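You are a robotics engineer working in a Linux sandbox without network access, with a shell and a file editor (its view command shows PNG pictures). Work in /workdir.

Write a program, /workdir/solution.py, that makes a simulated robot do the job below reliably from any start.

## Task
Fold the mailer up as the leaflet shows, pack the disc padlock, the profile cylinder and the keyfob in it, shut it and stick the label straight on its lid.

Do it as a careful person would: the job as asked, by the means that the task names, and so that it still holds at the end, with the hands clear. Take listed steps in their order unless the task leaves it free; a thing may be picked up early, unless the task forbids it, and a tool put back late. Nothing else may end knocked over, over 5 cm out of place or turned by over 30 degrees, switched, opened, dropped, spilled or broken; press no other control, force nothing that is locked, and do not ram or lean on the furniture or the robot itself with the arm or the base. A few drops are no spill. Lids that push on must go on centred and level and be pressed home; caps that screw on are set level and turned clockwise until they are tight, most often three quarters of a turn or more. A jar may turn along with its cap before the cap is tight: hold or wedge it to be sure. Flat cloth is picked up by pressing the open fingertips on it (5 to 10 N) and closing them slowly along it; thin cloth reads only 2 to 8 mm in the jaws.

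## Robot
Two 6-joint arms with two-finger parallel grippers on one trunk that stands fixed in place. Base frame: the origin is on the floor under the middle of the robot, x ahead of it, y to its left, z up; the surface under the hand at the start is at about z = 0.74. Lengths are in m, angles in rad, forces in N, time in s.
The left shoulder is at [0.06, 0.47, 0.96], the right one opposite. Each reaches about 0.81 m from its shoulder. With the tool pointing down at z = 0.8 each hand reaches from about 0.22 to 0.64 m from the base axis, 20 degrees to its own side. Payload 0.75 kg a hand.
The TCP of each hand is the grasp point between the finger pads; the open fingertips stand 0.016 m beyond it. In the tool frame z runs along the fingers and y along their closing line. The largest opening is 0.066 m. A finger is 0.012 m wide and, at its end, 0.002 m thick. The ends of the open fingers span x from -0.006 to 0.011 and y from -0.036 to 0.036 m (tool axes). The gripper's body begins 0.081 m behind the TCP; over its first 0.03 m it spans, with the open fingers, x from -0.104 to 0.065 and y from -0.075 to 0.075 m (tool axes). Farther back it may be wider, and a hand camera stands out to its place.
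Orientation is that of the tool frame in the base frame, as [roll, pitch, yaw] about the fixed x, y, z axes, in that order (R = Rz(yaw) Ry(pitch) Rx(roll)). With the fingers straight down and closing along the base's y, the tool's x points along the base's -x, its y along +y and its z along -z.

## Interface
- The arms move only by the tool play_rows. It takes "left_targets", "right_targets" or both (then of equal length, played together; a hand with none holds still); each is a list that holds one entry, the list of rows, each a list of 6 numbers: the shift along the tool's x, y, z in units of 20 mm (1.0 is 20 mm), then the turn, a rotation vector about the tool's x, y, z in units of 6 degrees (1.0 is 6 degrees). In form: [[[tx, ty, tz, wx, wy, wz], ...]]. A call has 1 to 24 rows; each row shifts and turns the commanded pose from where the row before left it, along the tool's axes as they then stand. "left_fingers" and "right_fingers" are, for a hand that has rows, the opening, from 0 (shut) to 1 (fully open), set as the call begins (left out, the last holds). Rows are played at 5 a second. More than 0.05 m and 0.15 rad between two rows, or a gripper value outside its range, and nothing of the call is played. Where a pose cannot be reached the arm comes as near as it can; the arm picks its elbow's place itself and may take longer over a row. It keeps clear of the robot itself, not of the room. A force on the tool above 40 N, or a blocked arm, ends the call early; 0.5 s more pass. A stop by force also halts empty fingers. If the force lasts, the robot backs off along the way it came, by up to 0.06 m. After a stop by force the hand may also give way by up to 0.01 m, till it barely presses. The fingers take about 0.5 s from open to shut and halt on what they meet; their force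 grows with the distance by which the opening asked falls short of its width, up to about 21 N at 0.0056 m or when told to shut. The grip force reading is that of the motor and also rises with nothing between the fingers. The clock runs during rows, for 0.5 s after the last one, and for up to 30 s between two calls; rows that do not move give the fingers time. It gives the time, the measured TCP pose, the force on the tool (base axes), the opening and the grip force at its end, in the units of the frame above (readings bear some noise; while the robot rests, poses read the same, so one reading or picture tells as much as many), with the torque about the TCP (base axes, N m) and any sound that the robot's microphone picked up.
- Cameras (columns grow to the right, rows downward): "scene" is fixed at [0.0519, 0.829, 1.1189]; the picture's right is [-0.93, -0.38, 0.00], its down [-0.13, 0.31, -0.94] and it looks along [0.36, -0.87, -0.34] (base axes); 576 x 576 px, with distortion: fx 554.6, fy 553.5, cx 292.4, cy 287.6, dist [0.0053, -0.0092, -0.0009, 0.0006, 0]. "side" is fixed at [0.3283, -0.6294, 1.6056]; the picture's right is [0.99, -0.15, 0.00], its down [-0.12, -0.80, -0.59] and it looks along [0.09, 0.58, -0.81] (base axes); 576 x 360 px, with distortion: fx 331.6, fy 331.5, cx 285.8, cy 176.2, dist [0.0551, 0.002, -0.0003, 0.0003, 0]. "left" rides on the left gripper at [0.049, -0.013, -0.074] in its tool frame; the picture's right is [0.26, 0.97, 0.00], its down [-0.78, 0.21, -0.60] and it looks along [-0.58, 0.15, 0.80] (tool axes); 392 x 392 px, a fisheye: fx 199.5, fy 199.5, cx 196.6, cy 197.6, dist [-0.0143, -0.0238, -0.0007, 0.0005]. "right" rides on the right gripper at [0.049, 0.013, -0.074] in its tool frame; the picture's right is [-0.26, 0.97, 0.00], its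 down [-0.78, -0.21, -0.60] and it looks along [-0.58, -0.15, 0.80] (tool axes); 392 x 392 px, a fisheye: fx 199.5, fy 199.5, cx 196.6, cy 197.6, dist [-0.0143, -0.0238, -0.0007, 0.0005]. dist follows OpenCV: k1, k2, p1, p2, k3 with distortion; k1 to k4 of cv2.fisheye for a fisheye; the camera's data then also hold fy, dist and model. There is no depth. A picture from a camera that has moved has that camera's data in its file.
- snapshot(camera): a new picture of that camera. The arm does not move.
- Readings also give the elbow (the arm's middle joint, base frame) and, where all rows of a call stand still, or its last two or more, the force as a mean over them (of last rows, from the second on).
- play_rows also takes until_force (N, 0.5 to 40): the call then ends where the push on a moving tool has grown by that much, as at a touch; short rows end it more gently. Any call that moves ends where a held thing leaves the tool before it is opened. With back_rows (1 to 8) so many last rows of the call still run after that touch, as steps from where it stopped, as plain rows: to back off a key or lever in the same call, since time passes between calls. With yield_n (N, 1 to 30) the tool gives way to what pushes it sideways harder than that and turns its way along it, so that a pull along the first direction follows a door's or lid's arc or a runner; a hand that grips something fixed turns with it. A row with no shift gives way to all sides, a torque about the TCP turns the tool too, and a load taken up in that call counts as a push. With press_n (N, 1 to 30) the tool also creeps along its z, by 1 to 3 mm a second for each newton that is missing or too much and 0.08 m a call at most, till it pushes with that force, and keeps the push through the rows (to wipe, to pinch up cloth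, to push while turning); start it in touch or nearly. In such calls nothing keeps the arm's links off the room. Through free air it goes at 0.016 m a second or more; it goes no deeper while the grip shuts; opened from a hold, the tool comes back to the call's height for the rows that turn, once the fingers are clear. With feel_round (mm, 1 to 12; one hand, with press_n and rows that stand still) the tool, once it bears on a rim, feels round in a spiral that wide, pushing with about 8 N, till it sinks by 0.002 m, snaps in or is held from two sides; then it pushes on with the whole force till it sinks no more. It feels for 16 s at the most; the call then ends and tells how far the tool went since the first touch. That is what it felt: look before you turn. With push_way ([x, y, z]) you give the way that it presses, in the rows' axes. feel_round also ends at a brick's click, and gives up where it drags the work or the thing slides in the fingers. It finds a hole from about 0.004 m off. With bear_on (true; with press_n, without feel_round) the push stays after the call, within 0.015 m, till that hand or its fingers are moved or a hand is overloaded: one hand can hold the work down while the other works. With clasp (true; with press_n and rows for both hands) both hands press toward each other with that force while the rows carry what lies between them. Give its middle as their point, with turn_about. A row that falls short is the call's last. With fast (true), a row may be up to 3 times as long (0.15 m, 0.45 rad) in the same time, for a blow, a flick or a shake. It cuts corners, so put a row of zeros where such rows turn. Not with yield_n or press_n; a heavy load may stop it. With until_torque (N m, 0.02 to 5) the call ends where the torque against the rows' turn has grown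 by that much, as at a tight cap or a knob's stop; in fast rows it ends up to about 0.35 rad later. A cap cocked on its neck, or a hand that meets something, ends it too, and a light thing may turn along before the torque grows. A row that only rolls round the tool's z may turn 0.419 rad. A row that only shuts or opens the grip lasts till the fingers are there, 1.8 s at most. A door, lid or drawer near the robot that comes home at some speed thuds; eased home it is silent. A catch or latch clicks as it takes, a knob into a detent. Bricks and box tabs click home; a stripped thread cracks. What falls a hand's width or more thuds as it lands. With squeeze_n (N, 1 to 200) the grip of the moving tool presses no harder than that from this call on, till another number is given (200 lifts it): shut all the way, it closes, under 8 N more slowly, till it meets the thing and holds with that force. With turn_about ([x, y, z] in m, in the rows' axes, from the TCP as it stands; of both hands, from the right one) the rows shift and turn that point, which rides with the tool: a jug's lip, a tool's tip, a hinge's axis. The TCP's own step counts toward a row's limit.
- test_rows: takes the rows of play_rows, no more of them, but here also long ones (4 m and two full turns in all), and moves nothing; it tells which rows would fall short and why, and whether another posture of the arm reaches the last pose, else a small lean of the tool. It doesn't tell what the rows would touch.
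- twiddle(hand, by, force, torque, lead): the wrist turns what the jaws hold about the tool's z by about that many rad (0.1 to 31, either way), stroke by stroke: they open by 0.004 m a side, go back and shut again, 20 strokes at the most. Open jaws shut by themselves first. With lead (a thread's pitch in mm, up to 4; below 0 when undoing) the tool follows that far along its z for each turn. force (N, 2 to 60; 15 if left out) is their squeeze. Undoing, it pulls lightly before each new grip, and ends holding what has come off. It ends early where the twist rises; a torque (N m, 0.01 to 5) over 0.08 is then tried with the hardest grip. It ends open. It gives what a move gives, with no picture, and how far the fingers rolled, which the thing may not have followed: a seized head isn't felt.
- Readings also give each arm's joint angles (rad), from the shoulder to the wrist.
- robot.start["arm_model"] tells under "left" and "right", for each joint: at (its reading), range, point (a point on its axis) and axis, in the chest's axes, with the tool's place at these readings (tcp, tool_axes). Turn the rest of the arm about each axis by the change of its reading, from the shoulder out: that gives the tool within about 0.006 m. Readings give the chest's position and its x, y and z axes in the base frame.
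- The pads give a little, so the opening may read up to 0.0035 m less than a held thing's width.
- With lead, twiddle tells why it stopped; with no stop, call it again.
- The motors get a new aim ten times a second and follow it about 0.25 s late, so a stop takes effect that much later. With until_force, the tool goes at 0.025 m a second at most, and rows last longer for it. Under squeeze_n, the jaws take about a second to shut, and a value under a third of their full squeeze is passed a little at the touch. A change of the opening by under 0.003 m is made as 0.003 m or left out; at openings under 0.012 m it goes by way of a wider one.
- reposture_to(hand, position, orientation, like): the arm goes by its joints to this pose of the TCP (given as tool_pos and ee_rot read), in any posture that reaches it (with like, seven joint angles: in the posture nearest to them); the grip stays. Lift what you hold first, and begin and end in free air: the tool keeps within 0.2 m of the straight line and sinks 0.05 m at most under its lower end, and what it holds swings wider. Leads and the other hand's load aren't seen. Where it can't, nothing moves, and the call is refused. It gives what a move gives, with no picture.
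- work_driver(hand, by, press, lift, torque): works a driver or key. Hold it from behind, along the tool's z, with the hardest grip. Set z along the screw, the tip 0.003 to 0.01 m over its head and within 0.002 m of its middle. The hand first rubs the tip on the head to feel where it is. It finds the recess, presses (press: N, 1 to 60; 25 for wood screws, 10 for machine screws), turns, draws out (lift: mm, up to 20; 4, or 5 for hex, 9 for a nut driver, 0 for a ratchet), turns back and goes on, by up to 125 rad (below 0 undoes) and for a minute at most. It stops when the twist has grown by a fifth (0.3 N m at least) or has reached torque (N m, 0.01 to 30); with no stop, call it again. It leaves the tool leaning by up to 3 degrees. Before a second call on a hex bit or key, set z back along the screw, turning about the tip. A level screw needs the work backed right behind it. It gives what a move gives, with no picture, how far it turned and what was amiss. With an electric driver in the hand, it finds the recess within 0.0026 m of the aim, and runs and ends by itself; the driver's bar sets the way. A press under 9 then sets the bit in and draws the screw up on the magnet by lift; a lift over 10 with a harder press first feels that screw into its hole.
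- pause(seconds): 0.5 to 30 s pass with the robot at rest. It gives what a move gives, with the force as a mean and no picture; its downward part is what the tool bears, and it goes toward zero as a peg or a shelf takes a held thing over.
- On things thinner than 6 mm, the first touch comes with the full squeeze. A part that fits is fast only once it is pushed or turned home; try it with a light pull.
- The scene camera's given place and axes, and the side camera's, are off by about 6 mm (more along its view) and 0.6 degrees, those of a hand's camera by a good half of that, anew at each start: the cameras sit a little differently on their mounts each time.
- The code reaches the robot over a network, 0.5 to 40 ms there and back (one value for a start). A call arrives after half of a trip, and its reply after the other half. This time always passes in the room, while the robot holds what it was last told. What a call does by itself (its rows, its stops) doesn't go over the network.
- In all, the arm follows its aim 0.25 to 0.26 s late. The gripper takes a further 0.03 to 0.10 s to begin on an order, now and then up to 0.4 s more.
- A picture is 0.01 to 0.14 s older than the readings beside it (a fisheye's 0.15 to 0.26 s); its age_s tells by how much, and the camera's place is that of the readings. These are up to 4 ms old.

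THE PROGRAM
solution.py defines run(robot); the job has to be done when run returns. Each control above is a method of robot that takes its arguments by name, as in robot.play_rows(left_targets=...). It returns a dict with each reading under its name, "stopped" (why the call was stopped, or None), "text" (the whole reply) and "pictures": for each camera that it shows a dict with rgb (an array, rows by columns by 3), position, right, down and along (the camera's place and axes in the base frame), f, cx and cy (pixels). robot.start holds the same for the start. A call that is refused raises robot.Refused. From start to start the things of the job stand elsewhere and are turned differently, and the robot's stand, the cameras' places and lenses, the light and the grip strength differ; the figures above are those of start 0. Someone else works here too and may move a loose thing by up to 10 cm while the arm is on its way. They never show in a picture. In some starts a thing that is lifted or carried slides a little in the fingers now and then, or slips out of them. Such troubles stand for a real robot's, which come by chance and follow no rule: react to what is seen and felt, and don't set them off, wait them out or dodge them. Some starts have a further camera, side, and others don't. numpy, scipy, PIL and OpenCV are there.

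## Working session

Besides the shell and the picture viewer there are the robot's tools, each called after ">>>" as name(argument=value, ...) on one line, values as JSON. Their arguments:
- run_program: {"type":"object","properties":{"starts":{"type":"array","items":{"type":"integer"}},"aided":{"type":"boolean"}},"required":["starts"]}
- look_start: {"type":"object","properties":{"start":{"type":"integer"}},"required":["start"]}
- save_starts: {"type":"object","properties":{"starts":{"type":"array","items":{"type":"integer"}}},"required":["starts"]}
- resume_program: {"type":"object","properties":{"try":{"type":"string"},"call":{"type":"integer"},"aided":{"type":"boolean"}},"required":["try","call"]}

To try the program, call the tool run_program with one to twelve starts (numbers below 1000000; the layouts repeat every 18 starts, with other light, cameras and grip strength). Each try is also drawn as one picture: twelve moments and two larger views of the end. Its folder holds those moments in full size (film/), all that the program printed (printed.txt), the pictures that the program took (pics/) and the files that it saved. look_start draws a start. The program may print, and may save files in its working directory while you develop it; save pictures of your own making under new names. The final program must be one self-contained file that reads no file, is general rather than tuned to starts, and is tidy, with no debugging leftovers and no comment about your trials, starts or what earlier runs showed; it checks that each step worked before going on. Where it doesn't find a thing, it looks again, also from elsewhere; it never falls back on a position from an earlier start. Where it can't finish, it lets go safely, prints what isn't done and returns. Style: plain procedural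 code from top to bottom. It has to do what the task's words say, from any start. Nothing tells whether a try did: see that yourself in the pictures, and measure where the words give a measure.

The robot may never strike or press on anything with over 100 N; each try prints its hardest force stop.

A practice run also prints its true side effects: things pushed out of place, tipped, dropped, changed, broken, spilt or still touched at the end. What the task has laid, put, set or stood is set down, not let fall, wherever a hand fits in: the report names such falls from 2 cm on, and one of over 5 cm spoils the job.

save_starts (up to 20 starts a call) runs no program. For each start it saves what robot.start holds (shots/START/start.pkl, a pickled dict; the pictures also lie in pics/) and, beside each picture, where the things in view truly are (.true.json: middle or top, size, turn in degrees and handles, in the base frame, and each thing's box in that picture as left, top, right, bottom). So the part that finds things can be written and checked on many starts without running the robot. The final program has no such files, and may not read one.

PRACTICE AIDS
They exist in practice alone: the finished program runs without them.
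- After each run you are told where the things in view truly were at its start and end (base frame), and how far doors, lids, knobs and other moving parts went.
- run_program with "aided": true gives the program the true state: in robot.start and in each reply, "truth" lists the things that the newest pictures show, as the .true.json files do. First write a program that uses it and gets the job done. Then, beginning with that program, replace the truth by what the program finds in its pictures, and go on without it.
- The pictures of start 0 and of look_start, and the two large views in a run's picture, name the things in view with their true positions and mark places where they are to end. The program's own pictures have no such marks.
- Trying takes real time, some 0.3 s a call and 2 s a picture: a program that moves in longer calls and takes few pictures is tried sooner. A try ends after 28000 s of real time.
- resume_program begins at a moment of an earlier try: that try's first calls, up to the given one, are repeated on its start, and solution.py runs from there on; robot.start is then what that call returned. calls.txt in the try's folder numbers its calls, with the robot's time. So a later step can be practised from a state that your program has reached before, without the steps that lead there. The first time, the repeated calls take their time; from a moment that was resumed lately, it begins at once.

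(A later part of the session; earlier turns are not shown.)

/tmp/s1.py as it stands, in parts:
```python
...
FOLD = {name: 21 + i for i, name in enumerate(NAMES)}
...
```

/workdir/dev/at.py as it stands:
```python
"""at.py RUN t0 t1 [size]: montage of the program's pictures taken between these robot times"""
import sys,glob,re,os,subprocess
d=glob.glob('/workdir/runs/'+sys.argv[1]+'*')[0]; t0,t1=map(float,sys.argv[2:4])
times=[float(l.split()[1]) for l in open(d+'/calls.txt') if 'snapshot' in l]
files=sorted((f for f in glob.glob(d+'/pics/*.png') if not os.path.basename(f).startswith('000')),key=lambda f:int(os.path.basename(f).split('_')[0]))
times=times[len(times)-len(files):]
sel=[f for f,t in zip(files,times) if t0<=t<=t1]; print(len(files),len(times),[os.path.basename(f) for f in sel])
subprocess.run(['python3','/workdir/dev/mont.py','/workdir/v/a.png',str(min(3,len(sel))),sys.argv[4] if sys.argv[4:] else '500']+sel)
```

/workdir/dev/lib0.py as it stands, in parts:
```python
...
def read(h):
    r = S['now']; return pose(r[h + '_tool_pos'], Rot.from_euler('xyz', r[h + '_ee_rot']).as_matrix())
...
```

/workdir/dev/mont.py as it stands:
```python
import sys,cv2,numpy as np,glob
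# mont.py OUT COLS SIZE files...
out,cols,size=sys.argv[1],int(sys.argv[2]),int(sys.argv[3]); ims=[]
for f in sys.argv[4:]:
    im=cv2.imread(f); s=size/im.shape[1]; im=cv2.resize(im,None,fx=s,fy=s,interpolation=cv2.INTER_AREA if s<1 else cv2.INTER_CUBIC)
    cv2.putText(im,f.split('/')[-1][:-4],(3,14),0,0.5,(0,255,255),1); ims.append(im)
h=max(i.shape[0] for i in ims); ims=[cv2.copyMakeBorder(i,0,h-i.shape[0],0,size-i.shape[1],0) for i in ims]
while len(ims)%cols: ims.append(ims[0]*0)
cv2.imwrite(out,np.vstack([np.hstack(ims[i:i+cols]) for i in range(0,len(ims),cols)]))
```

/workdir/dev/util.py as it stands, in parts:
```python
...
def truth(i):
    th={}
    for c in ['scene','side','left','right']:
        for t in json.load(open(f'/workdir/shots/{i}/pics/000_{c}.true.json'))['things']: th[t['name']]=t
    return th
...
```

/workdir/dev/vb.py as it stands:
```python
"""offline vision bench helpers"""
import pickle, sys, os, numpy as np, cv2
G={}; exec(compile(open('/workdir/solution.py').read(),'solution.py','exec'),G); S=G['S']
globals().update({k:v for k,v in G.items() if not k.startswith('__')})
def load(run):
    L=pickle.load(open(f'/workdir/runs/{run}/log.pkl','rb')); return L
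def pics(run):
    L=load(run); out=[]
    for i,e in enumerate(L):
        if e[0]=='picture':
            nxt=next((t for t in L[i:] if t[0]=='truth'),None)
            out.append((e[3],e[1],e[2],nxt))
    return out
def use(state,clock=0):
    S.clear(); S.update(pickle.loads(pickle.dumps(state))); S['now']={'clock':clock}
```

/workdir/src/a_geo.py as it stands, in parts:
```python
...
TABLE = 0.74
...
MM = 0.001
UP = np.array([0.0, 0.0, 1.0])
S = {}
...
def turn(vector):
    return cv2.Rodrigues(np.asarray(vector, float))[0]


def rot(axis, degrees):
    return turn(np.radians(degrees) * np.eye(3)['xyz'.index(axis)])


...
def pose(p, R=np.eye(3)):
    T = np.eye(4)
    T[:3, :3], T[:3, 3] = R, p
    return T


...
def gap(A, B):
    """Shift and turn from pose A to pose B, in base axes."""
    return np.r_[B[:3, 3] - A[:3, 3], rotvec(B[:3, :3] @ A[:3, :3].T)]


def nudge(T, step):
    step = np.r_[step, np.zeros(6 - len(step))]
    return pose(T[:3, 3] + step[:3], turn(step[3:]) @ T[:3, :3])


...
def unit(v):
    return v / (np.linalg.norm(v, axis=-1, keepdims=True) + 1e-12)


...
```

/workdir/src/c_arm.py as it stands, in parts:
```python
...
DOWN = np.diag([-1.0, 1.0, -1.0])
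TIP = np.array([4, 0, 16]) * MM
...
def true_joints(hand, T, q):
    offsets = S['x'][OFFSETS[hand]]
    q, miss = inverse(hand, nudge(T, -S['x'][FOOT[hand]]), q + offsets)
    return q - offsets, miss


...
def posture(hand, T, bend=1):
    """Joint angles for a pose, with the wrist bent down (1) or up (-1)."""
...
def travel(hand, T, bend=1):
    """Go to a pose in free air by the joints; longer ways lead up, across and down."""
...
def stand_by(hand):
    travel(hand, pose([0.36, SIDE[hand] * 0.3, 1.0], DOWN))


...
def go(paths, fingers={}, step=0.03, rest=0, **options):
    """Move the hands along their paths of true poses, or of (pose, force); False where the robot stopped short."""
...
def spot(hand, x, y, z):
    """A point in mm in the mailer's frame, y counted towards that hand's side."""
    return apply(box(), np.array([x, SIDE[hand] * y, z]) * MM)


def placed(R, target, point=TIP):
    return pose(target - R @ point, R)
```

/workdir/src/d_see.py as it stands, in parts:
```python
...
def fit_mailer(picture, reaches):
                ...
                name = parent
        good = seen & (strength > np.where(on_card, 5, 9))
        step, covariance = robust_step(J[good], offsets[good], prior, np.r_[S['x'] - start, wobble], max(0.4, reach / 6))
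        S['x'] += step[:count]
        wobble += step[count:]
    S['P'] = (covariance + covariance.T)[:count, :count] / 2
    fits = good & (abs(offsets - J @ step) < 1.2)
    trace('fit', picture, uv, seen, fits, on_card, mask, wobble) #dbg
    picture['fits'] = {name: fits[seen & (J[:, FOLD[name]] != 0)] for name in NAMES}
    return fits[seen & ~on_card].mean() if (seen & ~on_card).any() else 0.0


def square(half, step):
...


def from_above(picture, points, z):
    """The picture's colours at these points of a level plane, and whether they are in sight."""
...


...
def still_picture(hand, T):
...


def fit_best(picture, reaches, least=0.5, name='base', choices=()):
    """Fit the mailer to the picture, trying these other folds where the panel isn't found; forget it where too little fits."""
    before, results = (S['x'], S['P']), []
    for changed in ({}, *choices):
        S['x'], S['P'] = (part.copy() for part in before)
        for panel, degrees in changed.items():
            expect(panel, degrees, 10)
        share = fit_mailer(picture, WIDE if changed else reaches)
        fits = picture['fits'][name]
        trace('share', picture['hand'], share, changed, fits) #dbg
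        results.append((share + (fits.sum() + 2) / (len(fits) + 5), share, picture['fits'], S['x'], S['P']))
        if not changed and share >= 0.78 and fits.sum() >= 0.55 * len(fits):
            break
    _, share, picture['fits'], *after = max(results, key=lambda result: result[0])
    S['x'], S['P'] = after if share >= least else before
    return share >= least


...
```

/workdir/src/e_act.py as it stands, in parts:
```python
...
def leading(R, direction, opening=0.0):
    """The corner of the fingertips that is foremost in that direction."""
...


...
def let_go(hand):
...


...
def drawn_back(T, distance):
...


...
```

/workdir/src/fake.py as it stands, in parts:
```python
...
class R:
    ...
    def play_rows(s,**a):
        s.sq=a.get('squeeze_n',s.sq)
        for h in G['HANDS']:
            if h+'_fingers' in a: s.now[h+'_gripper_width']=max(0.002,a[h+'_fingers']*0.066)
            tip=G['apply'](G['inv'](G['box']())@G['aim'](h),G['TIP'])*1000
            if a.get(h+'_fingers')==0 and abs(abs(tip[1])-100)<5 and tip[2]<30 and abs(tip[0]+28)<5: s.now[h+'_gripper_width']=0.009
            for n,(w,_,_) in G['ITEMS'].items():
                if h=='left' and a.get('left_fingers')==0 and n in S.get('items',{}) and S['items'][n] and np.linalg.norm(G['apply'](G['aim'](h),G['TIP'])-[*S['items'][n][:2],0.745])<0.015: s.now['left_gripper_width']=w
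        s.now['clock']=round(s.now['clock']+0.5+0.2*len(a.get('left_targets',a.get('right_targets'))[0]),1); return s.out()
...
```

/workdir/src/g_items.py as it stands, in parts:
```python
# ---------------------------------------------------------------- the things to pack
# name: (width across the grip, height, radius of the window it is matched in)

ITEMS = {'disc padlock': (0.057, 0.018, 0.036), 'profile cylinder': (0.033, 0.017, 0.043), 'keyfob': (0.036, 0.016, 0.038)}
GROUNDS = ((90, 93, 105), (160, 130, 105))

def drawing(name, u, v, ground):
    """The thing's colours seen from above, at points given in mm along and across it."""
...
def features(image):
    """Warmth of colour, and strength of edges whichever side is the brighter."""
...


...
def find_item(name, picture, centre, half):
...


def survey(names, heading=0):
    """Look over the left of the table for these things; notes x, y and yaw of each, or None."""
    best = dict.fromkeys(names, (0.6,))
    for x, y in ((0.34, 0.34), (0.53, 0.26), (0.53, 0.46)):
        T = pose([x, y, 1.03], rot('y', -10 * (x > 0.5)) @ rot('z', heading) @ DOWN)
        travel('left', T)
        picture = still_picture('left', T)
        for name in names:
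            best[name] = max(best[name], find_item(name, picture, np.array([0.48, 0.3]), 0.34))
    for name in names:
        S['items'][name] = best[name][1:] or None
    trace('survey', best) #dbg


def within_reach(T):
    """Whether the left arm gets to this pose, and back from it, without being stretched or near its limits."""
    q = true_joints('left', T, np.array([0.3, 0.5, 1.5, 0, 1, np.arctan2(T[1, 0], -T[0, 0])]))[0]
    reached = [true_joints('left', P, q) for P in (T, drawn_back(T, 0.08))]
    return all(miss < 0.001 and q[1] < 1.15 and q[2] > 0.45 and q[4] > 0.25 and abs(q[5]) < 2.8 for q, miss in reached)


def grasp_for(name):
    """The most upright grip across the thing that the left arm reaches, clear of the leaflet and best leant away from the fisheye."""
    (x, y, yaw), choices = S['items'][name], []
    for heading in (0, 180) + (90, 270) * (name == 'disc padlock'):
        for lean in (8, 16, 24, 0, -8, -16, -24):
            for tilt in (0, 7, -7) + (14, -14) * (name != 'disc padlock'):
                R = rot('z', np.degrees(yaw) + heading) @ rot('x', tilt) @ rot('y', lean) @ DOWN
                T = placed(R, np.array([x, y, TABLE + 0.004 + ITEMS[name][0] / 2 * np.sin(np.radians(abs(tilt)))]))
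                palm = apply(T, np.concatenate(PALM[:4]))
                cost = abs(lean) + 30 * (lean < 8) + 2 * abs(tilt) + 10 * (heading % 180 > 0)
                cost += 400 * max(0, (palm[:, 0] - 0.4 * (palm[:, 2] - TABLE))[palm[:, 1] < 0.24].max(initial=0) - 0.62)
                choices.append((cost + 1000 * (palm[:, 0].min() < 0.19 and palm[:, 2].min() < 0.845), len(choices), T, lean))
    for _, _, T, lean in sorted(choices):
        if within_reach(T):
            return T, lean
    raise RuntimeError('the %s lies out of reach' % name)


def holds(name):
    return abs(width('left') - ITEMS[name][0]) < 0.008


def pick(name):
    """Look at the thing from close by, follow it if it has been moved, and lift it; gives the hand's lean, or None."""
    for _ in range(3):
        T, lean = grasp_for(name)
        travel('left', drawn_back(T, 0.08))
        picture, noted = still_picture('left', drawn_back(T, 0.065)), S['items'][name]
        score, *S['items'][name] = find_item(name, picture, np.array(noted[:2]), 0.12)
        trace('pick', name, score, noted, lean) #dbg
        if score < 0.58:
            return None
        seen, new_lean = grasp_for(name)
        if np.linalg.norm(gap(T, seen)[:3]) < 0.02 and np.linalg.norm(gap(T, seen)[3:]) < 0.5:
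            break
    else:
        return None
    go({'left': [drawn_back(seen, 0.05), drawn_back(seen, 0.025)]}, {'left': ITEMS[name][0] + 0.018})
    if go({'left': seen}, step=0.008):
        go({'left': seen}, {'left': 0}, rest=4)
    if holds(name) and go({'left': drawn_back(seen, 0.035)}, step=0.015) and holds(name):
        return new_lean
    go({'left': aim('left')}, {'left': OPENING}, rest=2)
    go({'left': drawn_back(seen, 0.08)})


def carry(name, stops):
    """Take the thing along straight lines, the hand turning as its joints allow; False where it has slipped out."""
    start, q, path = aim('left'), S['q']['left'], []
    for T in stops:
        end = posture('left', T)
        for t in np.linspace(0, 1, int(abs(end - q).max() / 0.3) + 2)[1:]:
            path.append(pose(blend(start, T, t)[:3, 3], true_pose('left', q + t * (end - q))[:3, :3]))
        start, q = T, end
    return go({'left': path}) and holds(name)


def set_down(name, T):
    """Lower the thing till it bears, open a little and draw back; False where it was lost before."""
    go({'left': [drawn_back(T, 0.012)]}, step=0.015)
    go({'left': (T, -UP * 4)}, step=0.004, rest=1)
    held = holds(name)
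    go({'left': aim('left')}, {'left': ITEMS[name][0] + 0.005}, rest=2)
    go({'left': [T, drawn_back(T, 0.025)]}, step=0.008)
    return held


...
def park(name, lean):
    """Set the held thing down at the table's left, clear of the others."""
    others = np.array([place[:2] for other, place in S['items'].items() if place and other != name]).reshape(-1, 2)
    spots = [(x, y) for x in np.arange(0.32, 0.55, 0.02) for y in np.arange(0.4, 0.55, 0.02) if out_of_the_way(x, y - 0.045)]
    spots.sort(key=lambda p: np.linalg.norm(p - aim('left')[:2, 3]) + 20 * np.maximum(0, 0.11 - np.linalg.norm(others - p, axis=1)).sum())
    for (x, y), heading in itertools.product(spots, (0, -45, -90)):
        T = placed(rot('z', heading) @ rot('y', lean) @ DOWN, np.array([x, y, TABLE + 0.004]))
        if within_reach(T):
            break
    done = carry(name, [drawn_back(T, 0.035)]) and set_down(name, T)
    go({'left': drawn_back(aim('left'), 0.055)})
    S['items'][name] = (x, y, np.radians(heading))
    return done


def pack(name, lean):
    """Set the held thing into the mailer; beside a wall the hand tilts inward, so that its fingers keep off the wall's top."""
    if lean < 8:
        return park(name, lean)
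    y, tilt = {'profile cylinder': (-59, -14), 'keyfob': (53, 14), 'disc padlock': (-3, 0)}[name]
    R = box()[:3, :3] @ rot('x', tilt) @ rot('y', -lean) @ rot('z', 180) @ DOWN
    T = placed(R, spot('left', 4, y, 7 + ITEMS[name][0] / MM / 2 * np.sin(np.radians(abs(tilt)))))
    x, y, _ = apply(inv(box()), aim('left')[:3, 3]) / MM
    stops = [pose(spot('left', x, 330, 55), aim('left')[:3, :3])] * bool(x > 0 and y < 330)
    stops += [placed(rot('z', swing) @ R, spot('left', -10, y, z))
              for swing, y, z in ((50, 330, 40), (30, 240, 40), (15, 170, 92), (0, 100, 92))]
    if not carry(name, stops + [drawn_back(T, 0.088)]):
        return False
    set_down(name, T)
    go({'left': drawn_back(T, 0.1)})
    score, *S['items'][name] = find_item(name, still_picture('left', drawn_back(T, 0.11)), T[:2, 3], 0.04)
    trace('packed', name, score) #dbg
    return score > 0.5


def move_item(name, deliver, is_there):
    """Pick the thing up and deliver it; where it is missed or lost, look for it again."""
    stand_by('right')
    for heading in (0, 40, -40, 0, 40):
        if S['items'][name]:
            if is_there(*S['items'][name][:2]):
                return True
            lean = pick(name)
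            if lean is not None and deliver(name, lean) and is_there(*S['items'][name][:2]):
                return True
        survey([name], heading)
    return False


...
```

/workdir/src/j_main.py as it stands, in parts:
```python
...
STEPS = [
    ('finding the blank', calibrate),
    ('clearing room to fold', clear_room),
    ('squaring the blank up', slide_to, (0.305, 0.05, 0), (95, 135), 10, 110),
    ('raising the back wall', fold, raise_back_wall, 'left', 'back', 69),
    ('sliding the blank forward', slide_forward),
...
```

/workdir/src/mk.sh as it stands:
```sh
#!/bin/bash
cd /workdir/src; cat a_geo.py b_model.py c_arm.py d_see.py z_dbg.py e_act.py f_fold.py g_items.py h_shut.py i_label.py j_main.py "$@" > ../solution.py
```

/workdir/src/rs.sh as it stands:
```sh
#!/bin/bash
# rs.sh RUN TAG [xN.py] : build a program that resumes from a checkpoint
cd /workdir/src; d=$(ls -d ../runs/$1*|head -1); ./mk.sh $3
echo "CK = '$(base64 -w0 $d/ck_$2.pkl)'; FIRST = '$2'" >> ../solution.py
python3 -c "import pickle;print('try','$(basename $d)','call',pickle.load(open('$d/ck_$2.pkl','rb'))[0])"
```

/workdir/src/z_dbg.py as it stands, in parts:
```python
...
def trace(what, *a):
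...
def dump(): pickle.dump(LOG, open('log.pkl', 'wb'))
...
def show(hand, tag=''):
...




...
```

View /workdir/v/a.png

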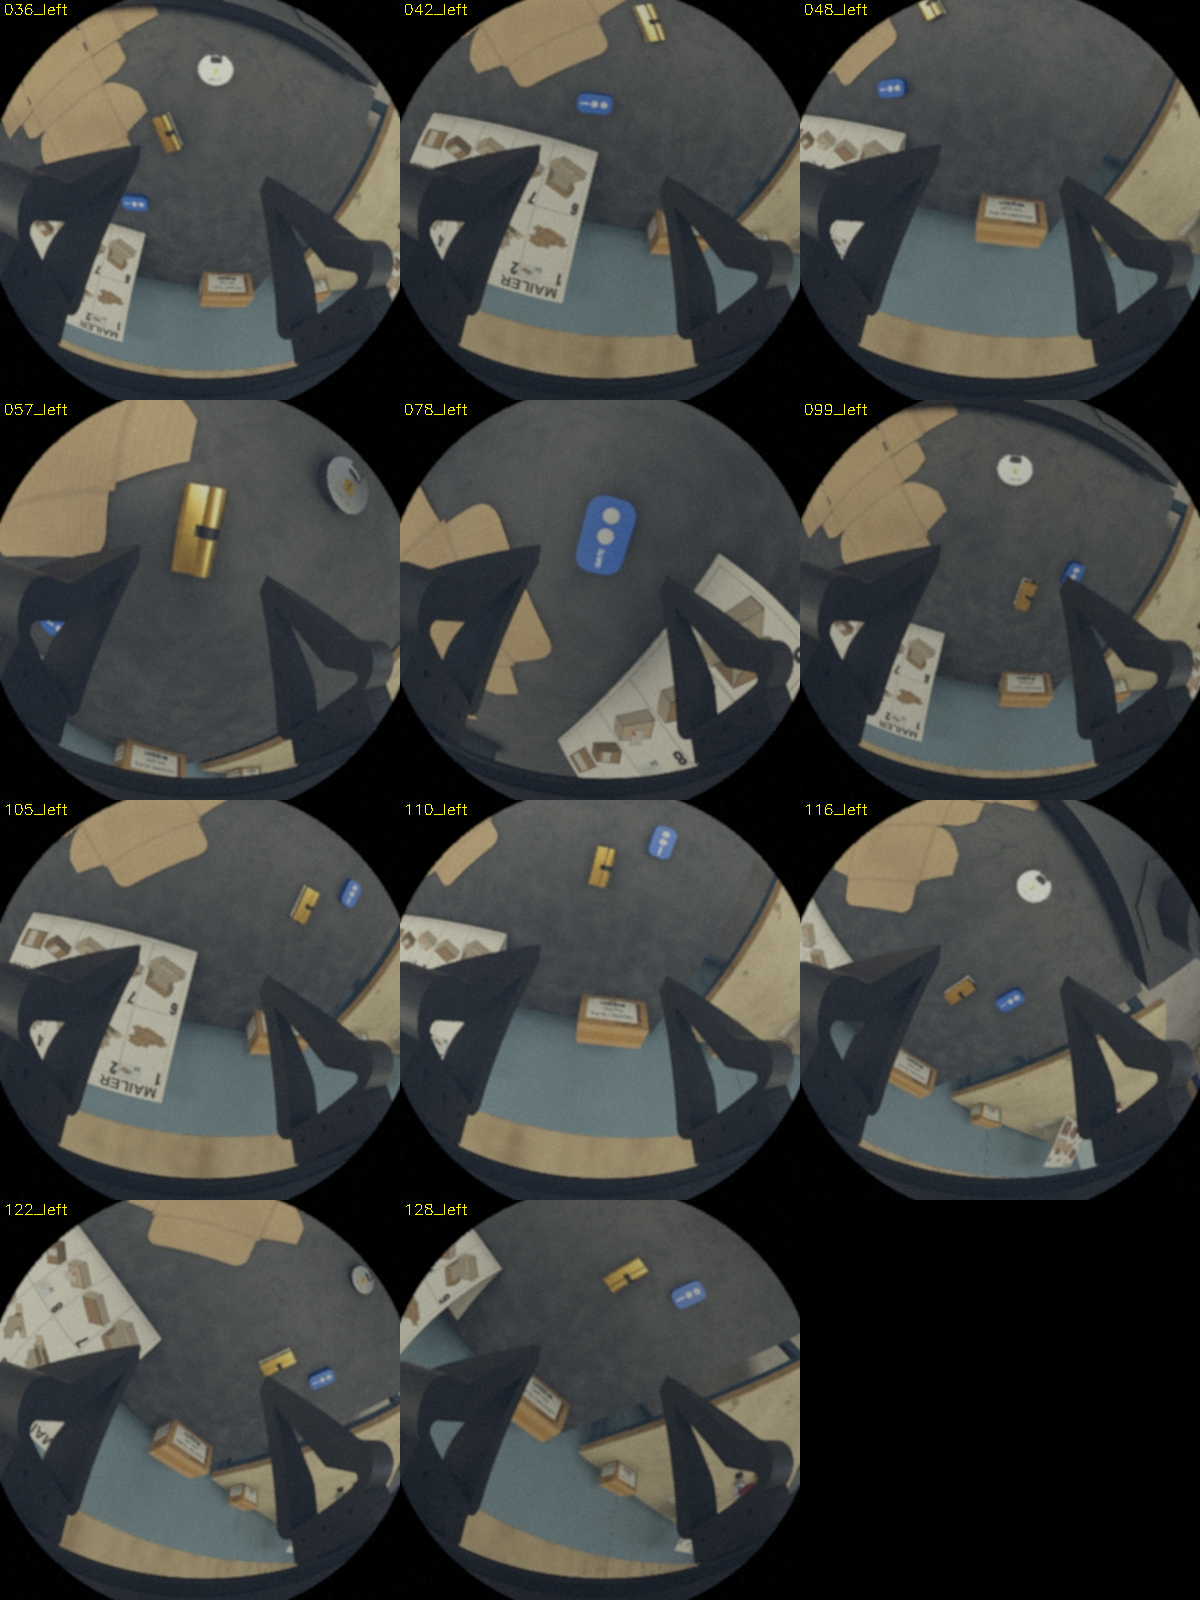

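```bash
cd /workdir/dev; cat > ib.py <<'E'
"""collect the first survey's pictures (+ first close looks) with truth"""
from vb import *
import util,glob
out=[]
for d in sorted(glob.glob('/workdir/runs/077_*')+glob.glob('/workdir/runs/084_*')+glob.glob('/workdir/runs/085_*')+glob.glob('/workdir/runs/090_*')):
    run=os.path.basename(d); k=int(run.split('start')[1])%18; th=util.truth(k)
    if not os.path.exists(d+'/log.pkl'): continue
    P=[(t,p,st) for t,p,st,_ in pics(run) if t>36 and p['hand']=='left' and st['mount']]
    t0=[float(l.split()[0]) for l in open(d+'/notes.txt') if ' survey ' in l][0]
    P=[e for e in P if e[0]<=t0+1][-3:]
    out.append((run,P,{n:np.array(th[n]['centre'][:2]) for n in ITEMS}))
pickle.dump(out,open('/workdir/v/surveys.pkl','wb')); print(len(out))
E
python3 ib.py
cat > ib2.py <<'E'
from vb import *
import time
from multiprocessing import Pool
cv2.setNumThreads(1)
def maps(name, picture, centre, half, ground, gain, hack, step=0.002):
    _, height, radius = ITEMS[name]
    points, local = square(half + radius, step) + centre, square(radius, step)
    image, seen = from_above(picture, points, TABLE + height - 0.001)
    image[~seen] = np.median(image[seen], 0)
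    if hack:
        glare = np.clip((image[..., 1] - 215) / 25, 0, 1)
        image[..., 2] = np.minimum(image[..., 2], 255 - 165 * glare)
    window = np.float32(np.linalg.norm(local, axis=2) < radius); window /= window.sum()
    found = features(image); best=-1
    spreads = [np.sqrt(abs(cv2.filter2D(f * f, -1, window) - cv2.filter2D(f, -1, window) ** 2) + 0.05 ** 2) for f in found]
    for yaw in np.radians(np.arange(0,360,12)):
        u, v = np.moveaxis(local @ turn(yaw * UP)[:2, :2] / MM, -1, 0)
        D=drawing(name,u,v,ground); thing=(D!=ground).any(2)
        D[thing]=np.minimum(255,D[thing]+gain)
        scores = 0
        for f, spread, wanted in zip(found, spreads, features(D)):
            wanted = wanted - (wanted * window).sum()
            scores = scores + cv2.filter2D(f, -1, wanted * window / np.sqrt((wanted ** 2 * window).sum())) / spread / 2
        best=np.maximum(best,scores*seen*(abs(points-centre).max(2)<=half))
    return points,best
def job(e):
    run,P,T=e; R={}
    for n in ITEMS:
        for gain,hack in ((0,n[0]=='p'),(150,False)) :
            tr=[];fa=[]
            for t,p,st in P:
                use(st); pts,m=maps(n,p,np.array([0.48,0.3]),0.34,GROUNDS[0],gain,hack)
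                d=np.linalg.norm(pts-T[n],axis=2); tr.append(m[d<0.02].max()); fa.append(m[d>0.04].max())
            R[n,gain]=(np.round(tr,2),round(max(fa),2))
    return run,R
if __name__=='__main__':
    data=pickle.load(open('/workdir/v/surveys.pkl','rb'))
    res=Pool(2).map(job,data); pickle.dump(res,open('/workdir/v/ib2.pkl','wb'))
    for n in ITEMS:
        a=np.array([[max(R[n,g][0]) for g in (0,150)]+[R[n,g][1] for g in (0,150)] for _,R in res])
        print(n,'true plain',np.sort(a[:,0])[:6],'true either',np.sort(a[:,:2].max(1))[:6],'false plain',np.sort(a[:,2])[-4:],'false glare',np.sort(a[:,3])[-4:])
E
time python3 ib2.py
```

```text
36
disc padlock true plain [0.54 0.58 0.59 0.62 0.71 0.74] true either [0.56 0.58 0.62 0.67 0.75 0.78] false plain [0.43 0.43 0.44 0.46] false glare [0.55 0.55 0.58 0.58]
profile cylinder true plain [0.79 0.79 0.79 0.79 0.8  0.8 ] true either [0.79 0.79 0.79 0.79 0.8  0.8 ] false plain [0.68 0.7  0.7  0.76] false glare [0.74 0.75 0.76 0.81]
keyfob true plain [0.73 0.77 0.78 0.78 0.79 0.79] true either [0.73 0.77 0.78 0.78 0.79 0.79] false plain [0.57 0.57 0.58 0.59] false glare [0.5 0.5 0.5 0.5]
real	2m59.959s
user	5m22.845s
sys	0m1.319s
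```

```bash
cd /workdir/dev; cat > ib3.py <<'E'
from ib2 import *
def job(e):
    run,P,T=e; n='profile cylinder'; out=[]
    for i,(t,p,st) in enumerate(P):
        use(st)
        for g in GROUNDS:
            pts,m=maps(n,p,np.array([0.48,0.3]),0.34,g,0,True)
            d=np.linalg.norm(pts-T[n],axis=2); f=m*(d>0.04); k=np.unravel_index(f.argmax(),f.shape)
            out.append((round(float(f.max()),2),i,g[0],pts[k].round(2).tolist(),round(float(find_item(n,p,pts[k],0.004)[0]),2)))
    tr=max(find_item(n,p,T[n],0.015)[0] for t,p,st in P if not use(st))
    return run,round(float(tr),2),max(out),max(out,key=lambda o:o[-1])
if __name__=='__main__':
    data=pickle.load(open('/workdir/v/surveys.pkl','rb'))
    for r in sorted(Pool(2).map(job,data),key=lambda r:r[1]-r[3][-1])[:14]: print(*r)
E
time python3 ib3.py; cd ../runs; for n in "disc padlock" "profile cylinder" "keyfob"; do echo $n; cat 077_*/notes.txt 08[45]_*/notes.txt 090_*/notes.txt | grep " pick $n" | sed "s/.*pick $n //" | cut -d' ' -f1 | sort -n | head -7 | tr '\n' ' '; echo; cat 077_*/notes.txt 08[45]_*/notes.txt 090_*/notes.txt | grep " packed $n" | sed "s/.*packed $n //" | cut -d' ' -f1 | sort -n | head -7 | tr '\n' ' '; echo; done
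```

```text
077_start0 0.71 (0.58, 0, 90, [0.18, 0.48], 0.6) (0.58, 0, 90, [0.18, 0.48], 0.6)
085_start22 0.71 (0.66, 0, 90, [0.8, 0.37], 0.6) (0.66, 0, 90, [0.8, 0.37], 0.6)
077_start7 0.78 (0.7, 2, 90, [0.49, 0.22], 0.66) (0.7, 2, 90, [0.49, 0.22], 0.66)
084_start0 0.71 (0.58, 0, 90, [0.18, 0.48], 0.59) (0.58, 0, 90, [0.18, 0.48], 0.59)
085_start20 0.74 (0.68, 0, 90, [0.82, 0.2], 0.62) (0.68, 0, 90, [0.82, 0.2], 0.62)
090_start27 0.82 (0.76, 2, 90, [0.49, 0.21], 0.7) (0.76, 2, 90, [0.49, 0.21], 0.7)
090_start36 0.69 (0.55, 1, 90, [0.72, 0.05], 0.48) (0.55, 0, 90, [0.18, 0.48], 0.56)
077_start6 0.73 (0.65, 0, 90, [0.82, 0.52], 0.55) (0.61, 2, 90, [0.82, 0.52], 0.6)
077_start4 0.72 (0.64, 2, 90, [0.74, 0.13], 0.55) (0.61, 0, 90, [0.79, 0.37], 0.58)
090_start40 0.69 (0.58, 1, 90, [0.73, 0.24], 0.54) (0.58, 1, 90, [0.73, 0.24], 0.54)
085_start24 0.75 (0.66, 1, 90, [0.72, 0.19], 0.44) (0.62, 2, 90, [0.82, 0.52], 0.6)
090_start37 0.73 (0.59, 0, 90, [0.18, 0.58], 0.57) (0.59, 0, 90, [0.18, 0.58], 0.57)
090_start31 0.7 (0.61, 0, 90, [0.82, 0.62], 0.51) (0.6, 2, 90, [0.82, 0.62], 0.52)
085_start13 0.75 (0.64, 1, 90, [0.79, 0.26], 0.57) (0.64, 1, 90, [0.79, 0.26], 0.57)
disc padlock
0.7 0.73 0.74 0.74 0.75 0.75 0.76 
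0.68 0.7 0.73 0.73 0.73 0.74 0.75 
profile cylinder
0.38 0.68 0.69 0.69 0.69 0.71 0.72 
0.39 0.54 0.56 0.58 0.62 0.63 0.63 
keyfob
0.83 0.83 0.84 0.84 0.84 0.85 0.85 
0.81 0.83 0.83 0.84 0.84 0.84 0.84 
real	1m20.563s
user	2m23.315s
sys	0m0.552s
```

```bash
cd /workdir/runs; grep -A4 -B2 "packed profile cylinder 0.39\|pick profile cylinder 0.38" 0[789]*/notes.txt | cut -c1-200; cd ../dev;  python3 at.py 090_start31 1040 1125 400 | cut -c1-300
```

```text
077_start6/notes.txt-  988 == step 14 packing the profile cylinder
077_start6/notes.txt- 1000 pick profile cylinder 0.8 [0.34 0.52 0.  ] [0.338 0.518 0.   ] 8
077_start6/notes.txt: 1023 packed profile cylinder 0.39 [  3. -55.   0.]
077_start6/notes.txt- 1042 survey {'profile cylinder': array([0.685, 0.396, 0.039, 3.246])}
077_start6/notes.txt- 1042 == step 15 packing the keyfob
077_start6/notes.txt- 1050 pick keyfob 0.88 [0.54 0.54 0.  ] [0.537 0.542 3.107] 8
077_start6/notes.txt- 1075 survey {'keyfob': array([0.775, 0.462, 0.554, 3.107])}
--
085_start19/notes.txt- 1106 TRUE pressed (5 -4 0 tilt 0) back=90 front=88 lid=4 LOW=90 LWT=92 LW=3 ROW=90 RWT=93 RIW=86 RBE=90 RFE=90
085_start19/notes.txt- 1106 == step 14 packing the profile cylinder
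085_start19/notes.txt: 1119 pick profile cylinder 0.38 [0.46 0.48 0.  ] [0.459 0.482 0.   ] 8
085_start19/notes.txt- 1138 survey {'profile cylinder': array([0.6])}
085_start19/notes.txt- 1156 survey {'profile cylinder': array([0.6])}
085_start19/notes.txt- 1173 survey {'profile cylinder': array([0.6])}
085_start19/notes.txt- 1192 survey {'profile cylinder': array([0.6])}
149 149 ['853_left.png', '861_left.png', '875_left.png', '883_left.png', '894_left.png', '899_left.png', '904_left.png', '909_left.png']
```

View /workdir/v/a.png

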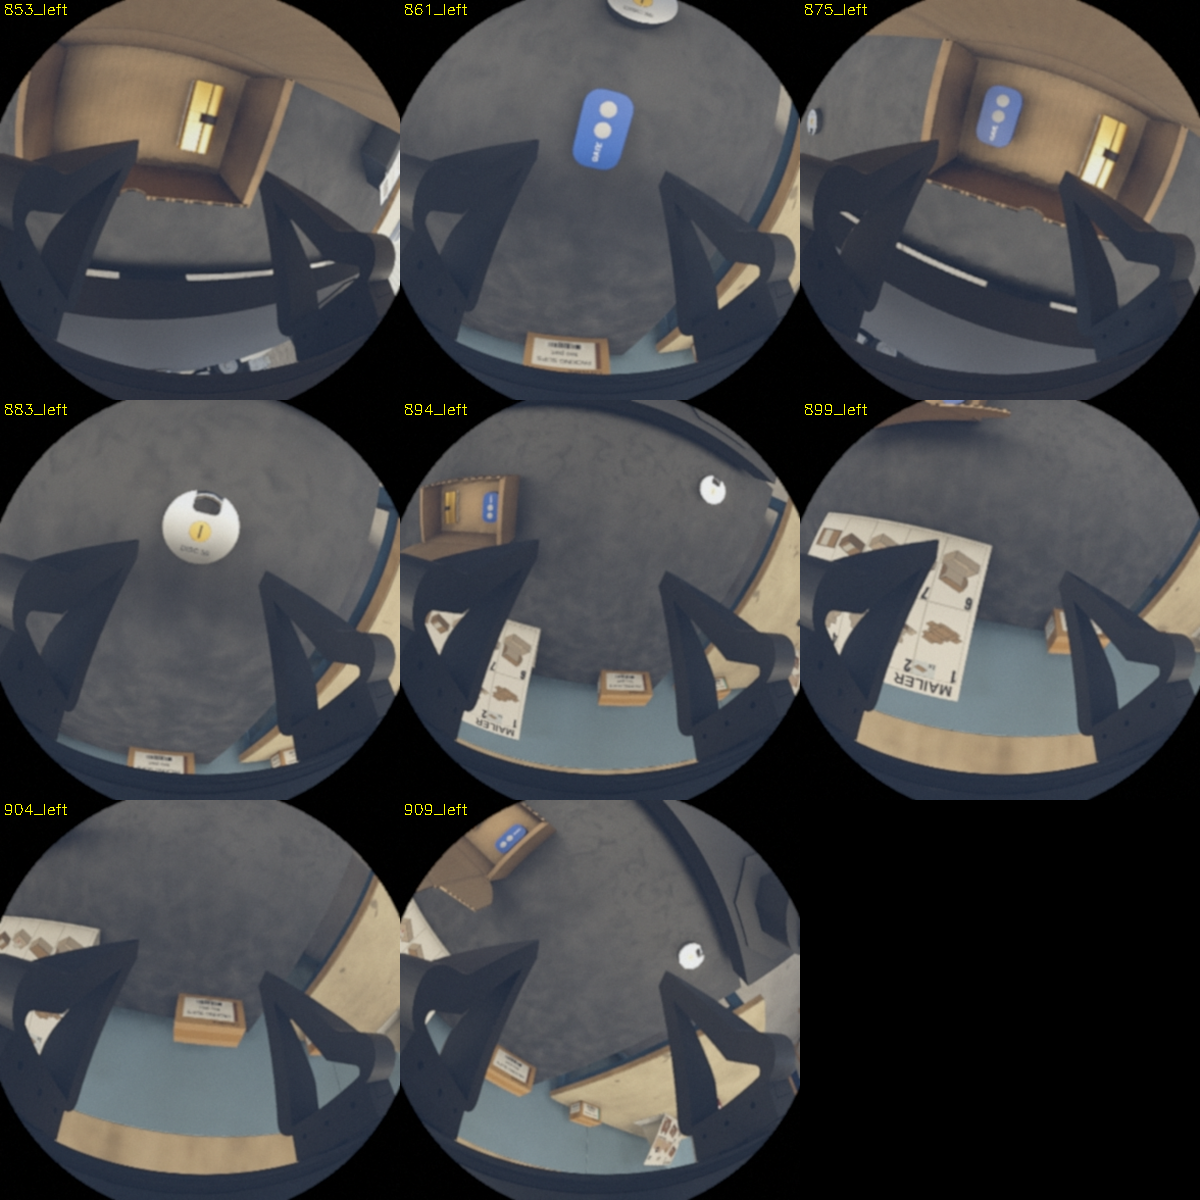

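```bash
cd /workdir/src; python3 - <<'E'
s=open('g_items.py').read()
s=s.replace("""# name: (width across the grip, height, radius of the window it is matched in)

ITEMS = {'disc padlock': (0.057, 0.018, 0.036), 'profile cylinder': (0.033, 0.017, 0.043), 'keyfob': (0.036, 0.016, 0.038)}
""","""# name: (width across the grip, height, radius of the window it is matched in, least score of a match)

ITEMS = {'disc padlock': (0.057, 0.018, 0.036, 0.5), 'profile cylinder': (0.033, 0.017, 0.043, 0.6), 'keyfob': (0.036, 0.016, 0.038, 0.6)}
VIEWPOINTS = (((0.34, 0.34), (0.53, 0.26), (0.53, 0.46)), ((0.31, 0.16), (0.36, 0.52), (0.55, 0.36)))
""")
s=s.replace("_, height, radius = ITEMS[name]","_, height, radius, _ = ITEMS[name]")
a=s.index("def survey"); b=s.index("def within_reach")
s=s[:a]+'''def survey(names, attempt=0):
    """Look over the left of the table for these things, from elsewhere at each attempt; notes x, y and yaw of each, or None."""
    best = {name: ITEMS[name][3:] for name in names}
    for x, y in VIEWPOINTS[attempt % 2]:
        T = pose([x, y, 1.03], rot('y', -10 * (x > 0.5)) @ rot('z', (0, 35, -35)[attempt // 2 % 3]) @ DOWN)
        travel('left', T)
        picture = still_picture('left', T)
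        for name in names:
            best[name] = max(best[name], find_item(name, picture, np.array([0.47, 0.32]), 0.34))
    for name in names:
        S['items'][name] = best[name][1:] or None
    trace('survey', best) #dbg


'''+s[b:]
s=s.replace("""    for heading in (0, 180) + (90, 270) * (name == 'disc padlock'):
        for lean in (8, 16, 24, 0, -8, -16, -24):""","""    for heading in range(0, 360, 45 if name == 'disc padlock' else 180):
        for lean in range(24, -49, -8):""")
s=s.replace("""T = placed(R, np.array([x, y, TABLE + 0.004 + ITEMS[name][0] / 2 * np.sin(np.radians(abs(tilt)))]))""","""T = placed(R, np.array([x, y, TABLE + grip_height(name, tilt)]), PAD)""")
s=s.replace("10 * (heading % 180 > 0)","10 * (heading % 180 > 0)")
s=s.replace("def within_reach(T):",'''def grip_height(name, tilt):
    return 0.009 + ITEMS[name][0] / 2 * np.sin(np.radians(abs(tilt)))


def within_reach(T):''')
s=s.replace("GROUNDS = (","PAD = TIP - [0, 0, 0.005]\nGROUNDS = (")
s=s.replace("        if score < 0.58:","        if score < ITEMS[name][3]:")
s=s.replace("np.array([x, y, TABLE + 0.004]))\n        if within","np.array([x, y, TABLE + grip_height(name, 0)]), PAD)\n        if within")
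s=s.replace("T = placed(R, spot('left', 4, y, 7 + ITEMS[name][0] / MM / 2 * np.sin(np.radians(abs(tilt)))))","T = placed(R, spot('left', 4, y, 3) + UP * grip_height(name, tilt), PAD)")
s=s.replace("""    set_down(name, T)
    go({'left': drawn_back(T, 0.1)})
    score, *S['items'][name] = find_item(name, still_picture('left', drawn_back(T, 0.11)), T[:2, 3], 0.04)
    trace('packed', name, score) #dbg
    return score > 0.5
""","""    held = set_down(name, T)
    go({'left': drawn_back(T, 0.1)})
    score, *S['items'][name] = find_item(name, still_picture('left', drawn_back(T, 0.11)), T[:2, 3], 0.02)
    trace('packed', name, score) #dbg
    return score > (0.3 if held else 0.5)
""")
s=s.replace("""    for heading in (0, 40, -40, 0, 40):
        if S['items'][name]:""","""    for attempt in range(8):
        if attempt:
            survey([name], attempt)
        if S['items'][name]:""").replace("        survey([name], heading)\n","")
open('g_items.py','w').write(s)
s=open('d_see.py').read()
s=s.replace("fits[seen & (J[:, FOLD[name]] != 0)]","fits[seen & (abs(J[:, FOLD[name]]) > 5)]")
s=s.replace("(fits.sum() + 2) / (len(fits) + 5)","(fits.sum() + 2) / (len(fits) + 12)")
s=s.replace("share >= 0.78 and fits.sum() >= 0.55 * len(fits)","share >= 0.75 and fits.sum() >= 0.5 * len(fits)")
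open('d_see.py','w').write(s)
s=open('fake.py').read()
s=s.replace("for n,(w,_,_) in","for n,(w,*_) in")
open('fake.py','w').write(s)
E
./mk.sh; cd ../dev; cat > cov.py <<'E'
from vb import *
import util
from multiprocessing import Pool
st=pickle.load(open('/workdir/runs/085_start19/ck_1.pkl','rb'))[1]; use(st)
def job(a):
    n,x,y,yaw=a; S['items'][n]=(x,y,yaw)
    try: return grasp_for(n)[1]
    except RuntimeError: return None
rng=np.random.default_rng(0); J=[]
for k in range(18):
    th=util.truth(k)
    for n in ITEMS:
        for a in np.arange(8)*np.pi/4:
            c=np.array(th[n]['centre'][:2])+0.1*np.array([np.cos(a),np.sin(a)])
            if c[0]<0.215: continue
            J.append((n,*c.round(3),np.radians(th[n]['yaw']+90*(n[0]=='d'))))
R=Pool(2).map(job,J)
import collections; print(collections.Counter(R))
for j,r in zip(J,R):
    if r is None: print(j[0],j[1:3],round(np.degrees(j[3])),round(float(np.hypot(j[1]-0.06,j[2]-0.47)),3))
E
time python3 cov.py | sed 's/np.float64//g'
```

```text
Counter({8: 336, None: 27, -8: 11, -40: 10, 0: 9, -16: 9, -24: 6, 16: 4, 24: 4, -32: 4, -48: 3})
disc padlock ((0.746), (0.17)) 144 0.749
disc padlock ((0.717), (0.099)) 144 0.755
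keyfob ((0.705), (0.354)) -87 0.655
keyfob ((0.747), (0.292)) 92 0.71
keyfob ((0.718), (0.363)) 92 0.667
keyfob ((0.718), (0.221)) 92 0.704
profile cylinder ((0.704), (0.251)) -83 0.68
profile cylinder ((0.675), (0.18)) -83 0.68
keyfob ((0.691), (0.244)) 98 0.67
profile cylinder ((0.731), (0.399)) 115 0.675
keyfob ((0.78), (0.321)) -61 0.735
keyfob ((0.751), (0.392)) -61 0.695
keyfob ((0.751), (0.25)) -61 0.725
disc padlock ((0.787), (0.405)) 84 0.73
keyfob ((0.781), (0.216)) 13 0.764
keyfob ((0.681), (0.116)) 13 0.715
keyfob ((0.752), (0.145)) 13 0.765
keyfob ((0.714), (0.178)) 89 0.716
keyfob ((0.685), (0.249)) 89 0.663
keyfob ((0.685), (0.107)) 89 0.723
keyfob ((0.73), (0.393)) 85 0.674
keyfob ((0.701), (0.322)) 85 0.658
keyfob ((0.728), (0.254)) 68 0.702
keyfob ((0.699), (0.325)) 68 0.655
keyfob ((0.628), (0.154)) 68 0.65
keyfob ((0.699), (0.183)) 68 0.7
keyfob ((0.723), (0.213)) 121 0.711
real	0m56.181s
user	1m49.818s
sys	0m0.072s
```

```bash
cd /workdir/src; python3 - <<'E'
s=open('g_items.py').read()
s=s.replace("""            return T, lean
    raise RuntimeError('the %s lies out of reach' % name)
""",'''            return T, lean
    return None, None


def draw_closer(name):
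    """Slide a thing that lies too far off for a grip towards the shoulder, under the shut fingertips."""
    top = np.r_[S['items'][name][:2], TABLE + ITEMS[name][1]]
    away = unit((top - S['arm']['left']['point'][0]) * [1, 1, 0])
    R = turn(UP * np.arctan2(away[1], away[0])) @ rot('y', -48) @ DOWN
    T = placed(R, top - away * 0.005, leading(R, -UP))
    travel('left', nudge(T, UP * 0.05 - away * 0.05))
    go({'left': nudge(T, UP * 0.01)}, {'left': 0})
    go({'left': [T, (T, -UP * 7)]}, step=0.004)
    go({'left': (nudge(T, -away * 0.09), -UP * 7)}, step=0.012)
    let_go('left')
''')
old=s[s.index("def pick(name)"):s.index("    go({'left': [drawn_back(seen, 0.05)")]
new='''def pick(name):
    """Look at the thing from close by, follow it if it has been moved, and lift it; gives the hand's lean, or None."""
    looked = None
    for _ in range(4):
        T, lean = grasp_for(name)
        if T is None:
            return draw_closer(name)
        if looked is not None and (np.linalg.norm(gap(looked, T).reshape(2, 3), axis=1) < [0.02, 0.5]).all():
            break
        travel('left', drawn_back(T, 0.08))
        picture, noted, looked = still_picture('left', drawn_back(T, 0.065)), S['items'][name], T
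        score, *S['items'][name] = find_item(name, picture, np.array(noted[:2]), 0.12)
        trace('pick', name, score, noted, lean) #dbg
        if score < ITEMS[name][3]:
            return None
    else:
        return None
'''
s=s.replace(old,new)
a=s.index("    go({'left': [drawn_back(seen, 0.05)"); b=s.index("def carry")
s=s[:a]+s[a:b].replace('seen','T').replace('new_lean','lean')+s[b:]
open('g_items.py','w').write(s)
E
sed -n '/^def pick/,/^def carry/p' g_items.py
cat > x33.py <<'E'


def probe():
    survey(list(ITEMS))
    stand_by('right')
    for name in ('keyfob', 'disc padlock'):
        draw_closer(name); show('left')
    survey(list(ITEMS), 1)
    return True
STEPS[1] = ('probe', probe)
STEPS[2] = ('clear', clear_room)
LAST = 3
E
./mk.sh x33.py; python3 fake.py 12; ./rs.sh 090_start30 1 x33.py
```

```text
def pick(name):
    """Look at the thing from close by, follow it if it has been moved, and lift it; gives the hand's lean, or None."""
    looked = None
    for _ in range(4):
        T, lean = grasp_for(name)
        if T is None:
            return draw_closer(name)
        if looked is not None and (np.linalg.norm(gap(looked, T).reshape(2, 3), axis=1) < [0.02, 0.5]).all():
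            break
        travel('left', drawn_back(T, 0.08))
        picture, noted, looked = still_picture('left', drawn_back(T, 0.065)), S['items'][name], T
        score, *S['items'][name] = find_item(name, picture, np.array(noted[:2]), 0.12)
        trace('pick', name, score, noted, lean) #dbg
        if score < ITEMS[name][3]:
            return None
    else:
        return None
    go({'left': [drawn_back(T, 0.05), drawn_back(T, 0.025)]}, {'left': ITEMS[name][0] + 0.018})
    if go({'left': T}, step=0.008):
        go({'left': T}, {'left': 0}, rest=4)
    if holds(name) and go({'left': drawn_back(T, 0.035)}, step=0.015) and holds(name):
        return lean
    go({'left': aim('left')}, {'left': OPENING}, rest=2)
    go({'left': drawn_back(T, 0.08)})


def carry(name, stops):
== step 0
== step 1
   33.8 SINGULAR left [380.  65.  57.] [ 0.39  0.76  1.51  0.    0.03 -0.  ]
   40.8 SINGULAR left [462. 225.  59.] [ 0.1   0.65  1.72 -0.   -0.07  0.  ]
== step 2
time 88.3 retries []
calls 109 time 88.3
try 090_start30 call 23
```

```bash
cd /workdir/src; python3 - <<'E'
s=open('g_items.py').read()
s=s.replace("""    R = turn(UP * np.arctan2(away[1], away[0])) @ rot('y', -48) @ DOWN
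    T = placed(R, top - away * 0.005, leading(R, -UP))
""","""    for lean in range(-20, -53, -4):
        R = turn(UP * np.arctan2(away[1], away[0])) @ rot('y', lean) @ DOWN
        T = placed(R, top - away * 0.005, leading(R, -UP))
        if within_reach(T):
            break
""")
open('g_items.py','w').write(s)
E
./mk.sh x33.py; python3 fake.py 12; cd ../dev; python3 - <<'E'
from vb import *
st=pickle.load(open('/workdir/runs/085_start19/ck_1.pkl','rb'))[1]; use(st)
for d in (0.65,0.68,0.71,0.73,0.75,0.77):
    away=np.array([0.9,-0.436,0]); top=np.array([0.06,0.47,0.756])+away*d
    for lean in range(-20, -53, -4):
        R = turn(UP * np.arctan2(away[1], away[0])) @ rot('y', lean) @ DOWN
        T = placed(R, top - away * 0.005, leading(R, -UP))
        if within_reach(T): break
    q=posture('left',T); print(d,lean,q.round(2),round(true_joints('left',T,q)[1],4),posture('left',nudge(T,-away*0.09)).round(2))
E
cd ../src; ./rs.sh 090_start30 1 x33.py
```

```text
== step 0
== step 1
== step 2
time 88.3 retries []
calls 108 time 88.3
0.65 -20 [0.44 1.06 0.82 0.04 0.86 0.  ] 0.0 [0.44 0.74 1.47 0.04 0.53 0.  ]
0.68 -28 [0.44 1.09 0.8  0.04 0.71 0.  ] 0.0 [0.44 0.76 1.46 0.04 0.37 0.  ]
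0.71 -36 [0.44 1.14 0.75 0.04 0.57 0.  ] 0.0 [0.44 0.81 1.43 0.04 0.22 0.01]
0.73 -52 [0.44 1.1  0.97 0.03 0.11 0.01] 0.0 [ 0.44  0.84  1.55  0.06 -0.21 -0.01]
0.75 -52 [0.44 1.19 0.77 0.04 0.21 0.01] 0.0 [ 0.44  0.88  1.44  0.06 -0.15 -0.02]
0.77 -52 [0.44 1.22 0.53 0.04 0.34 0.01] 0.0798 [ 0.44  0.94  1.33  0.09 -0.09 -0.05]
try 090_start30 call 23
```

```bash
cd /workdir/src; sed -i 's/for lean in range(-20, -53, -4):/for lean in range(-20, -45, -4):/; s/top - away \* 0.005, leading/top - away * 0.008, leading/' g_items.py; ./mk.sh x33.py; python3 fake.py 12; ./rs.sh 090_start30 1 x33.py
```

```text
== step 0
== step 1
== step 2
time 88.3 retries []
calls 108 time 88.3
try 090_start30 call 23
```

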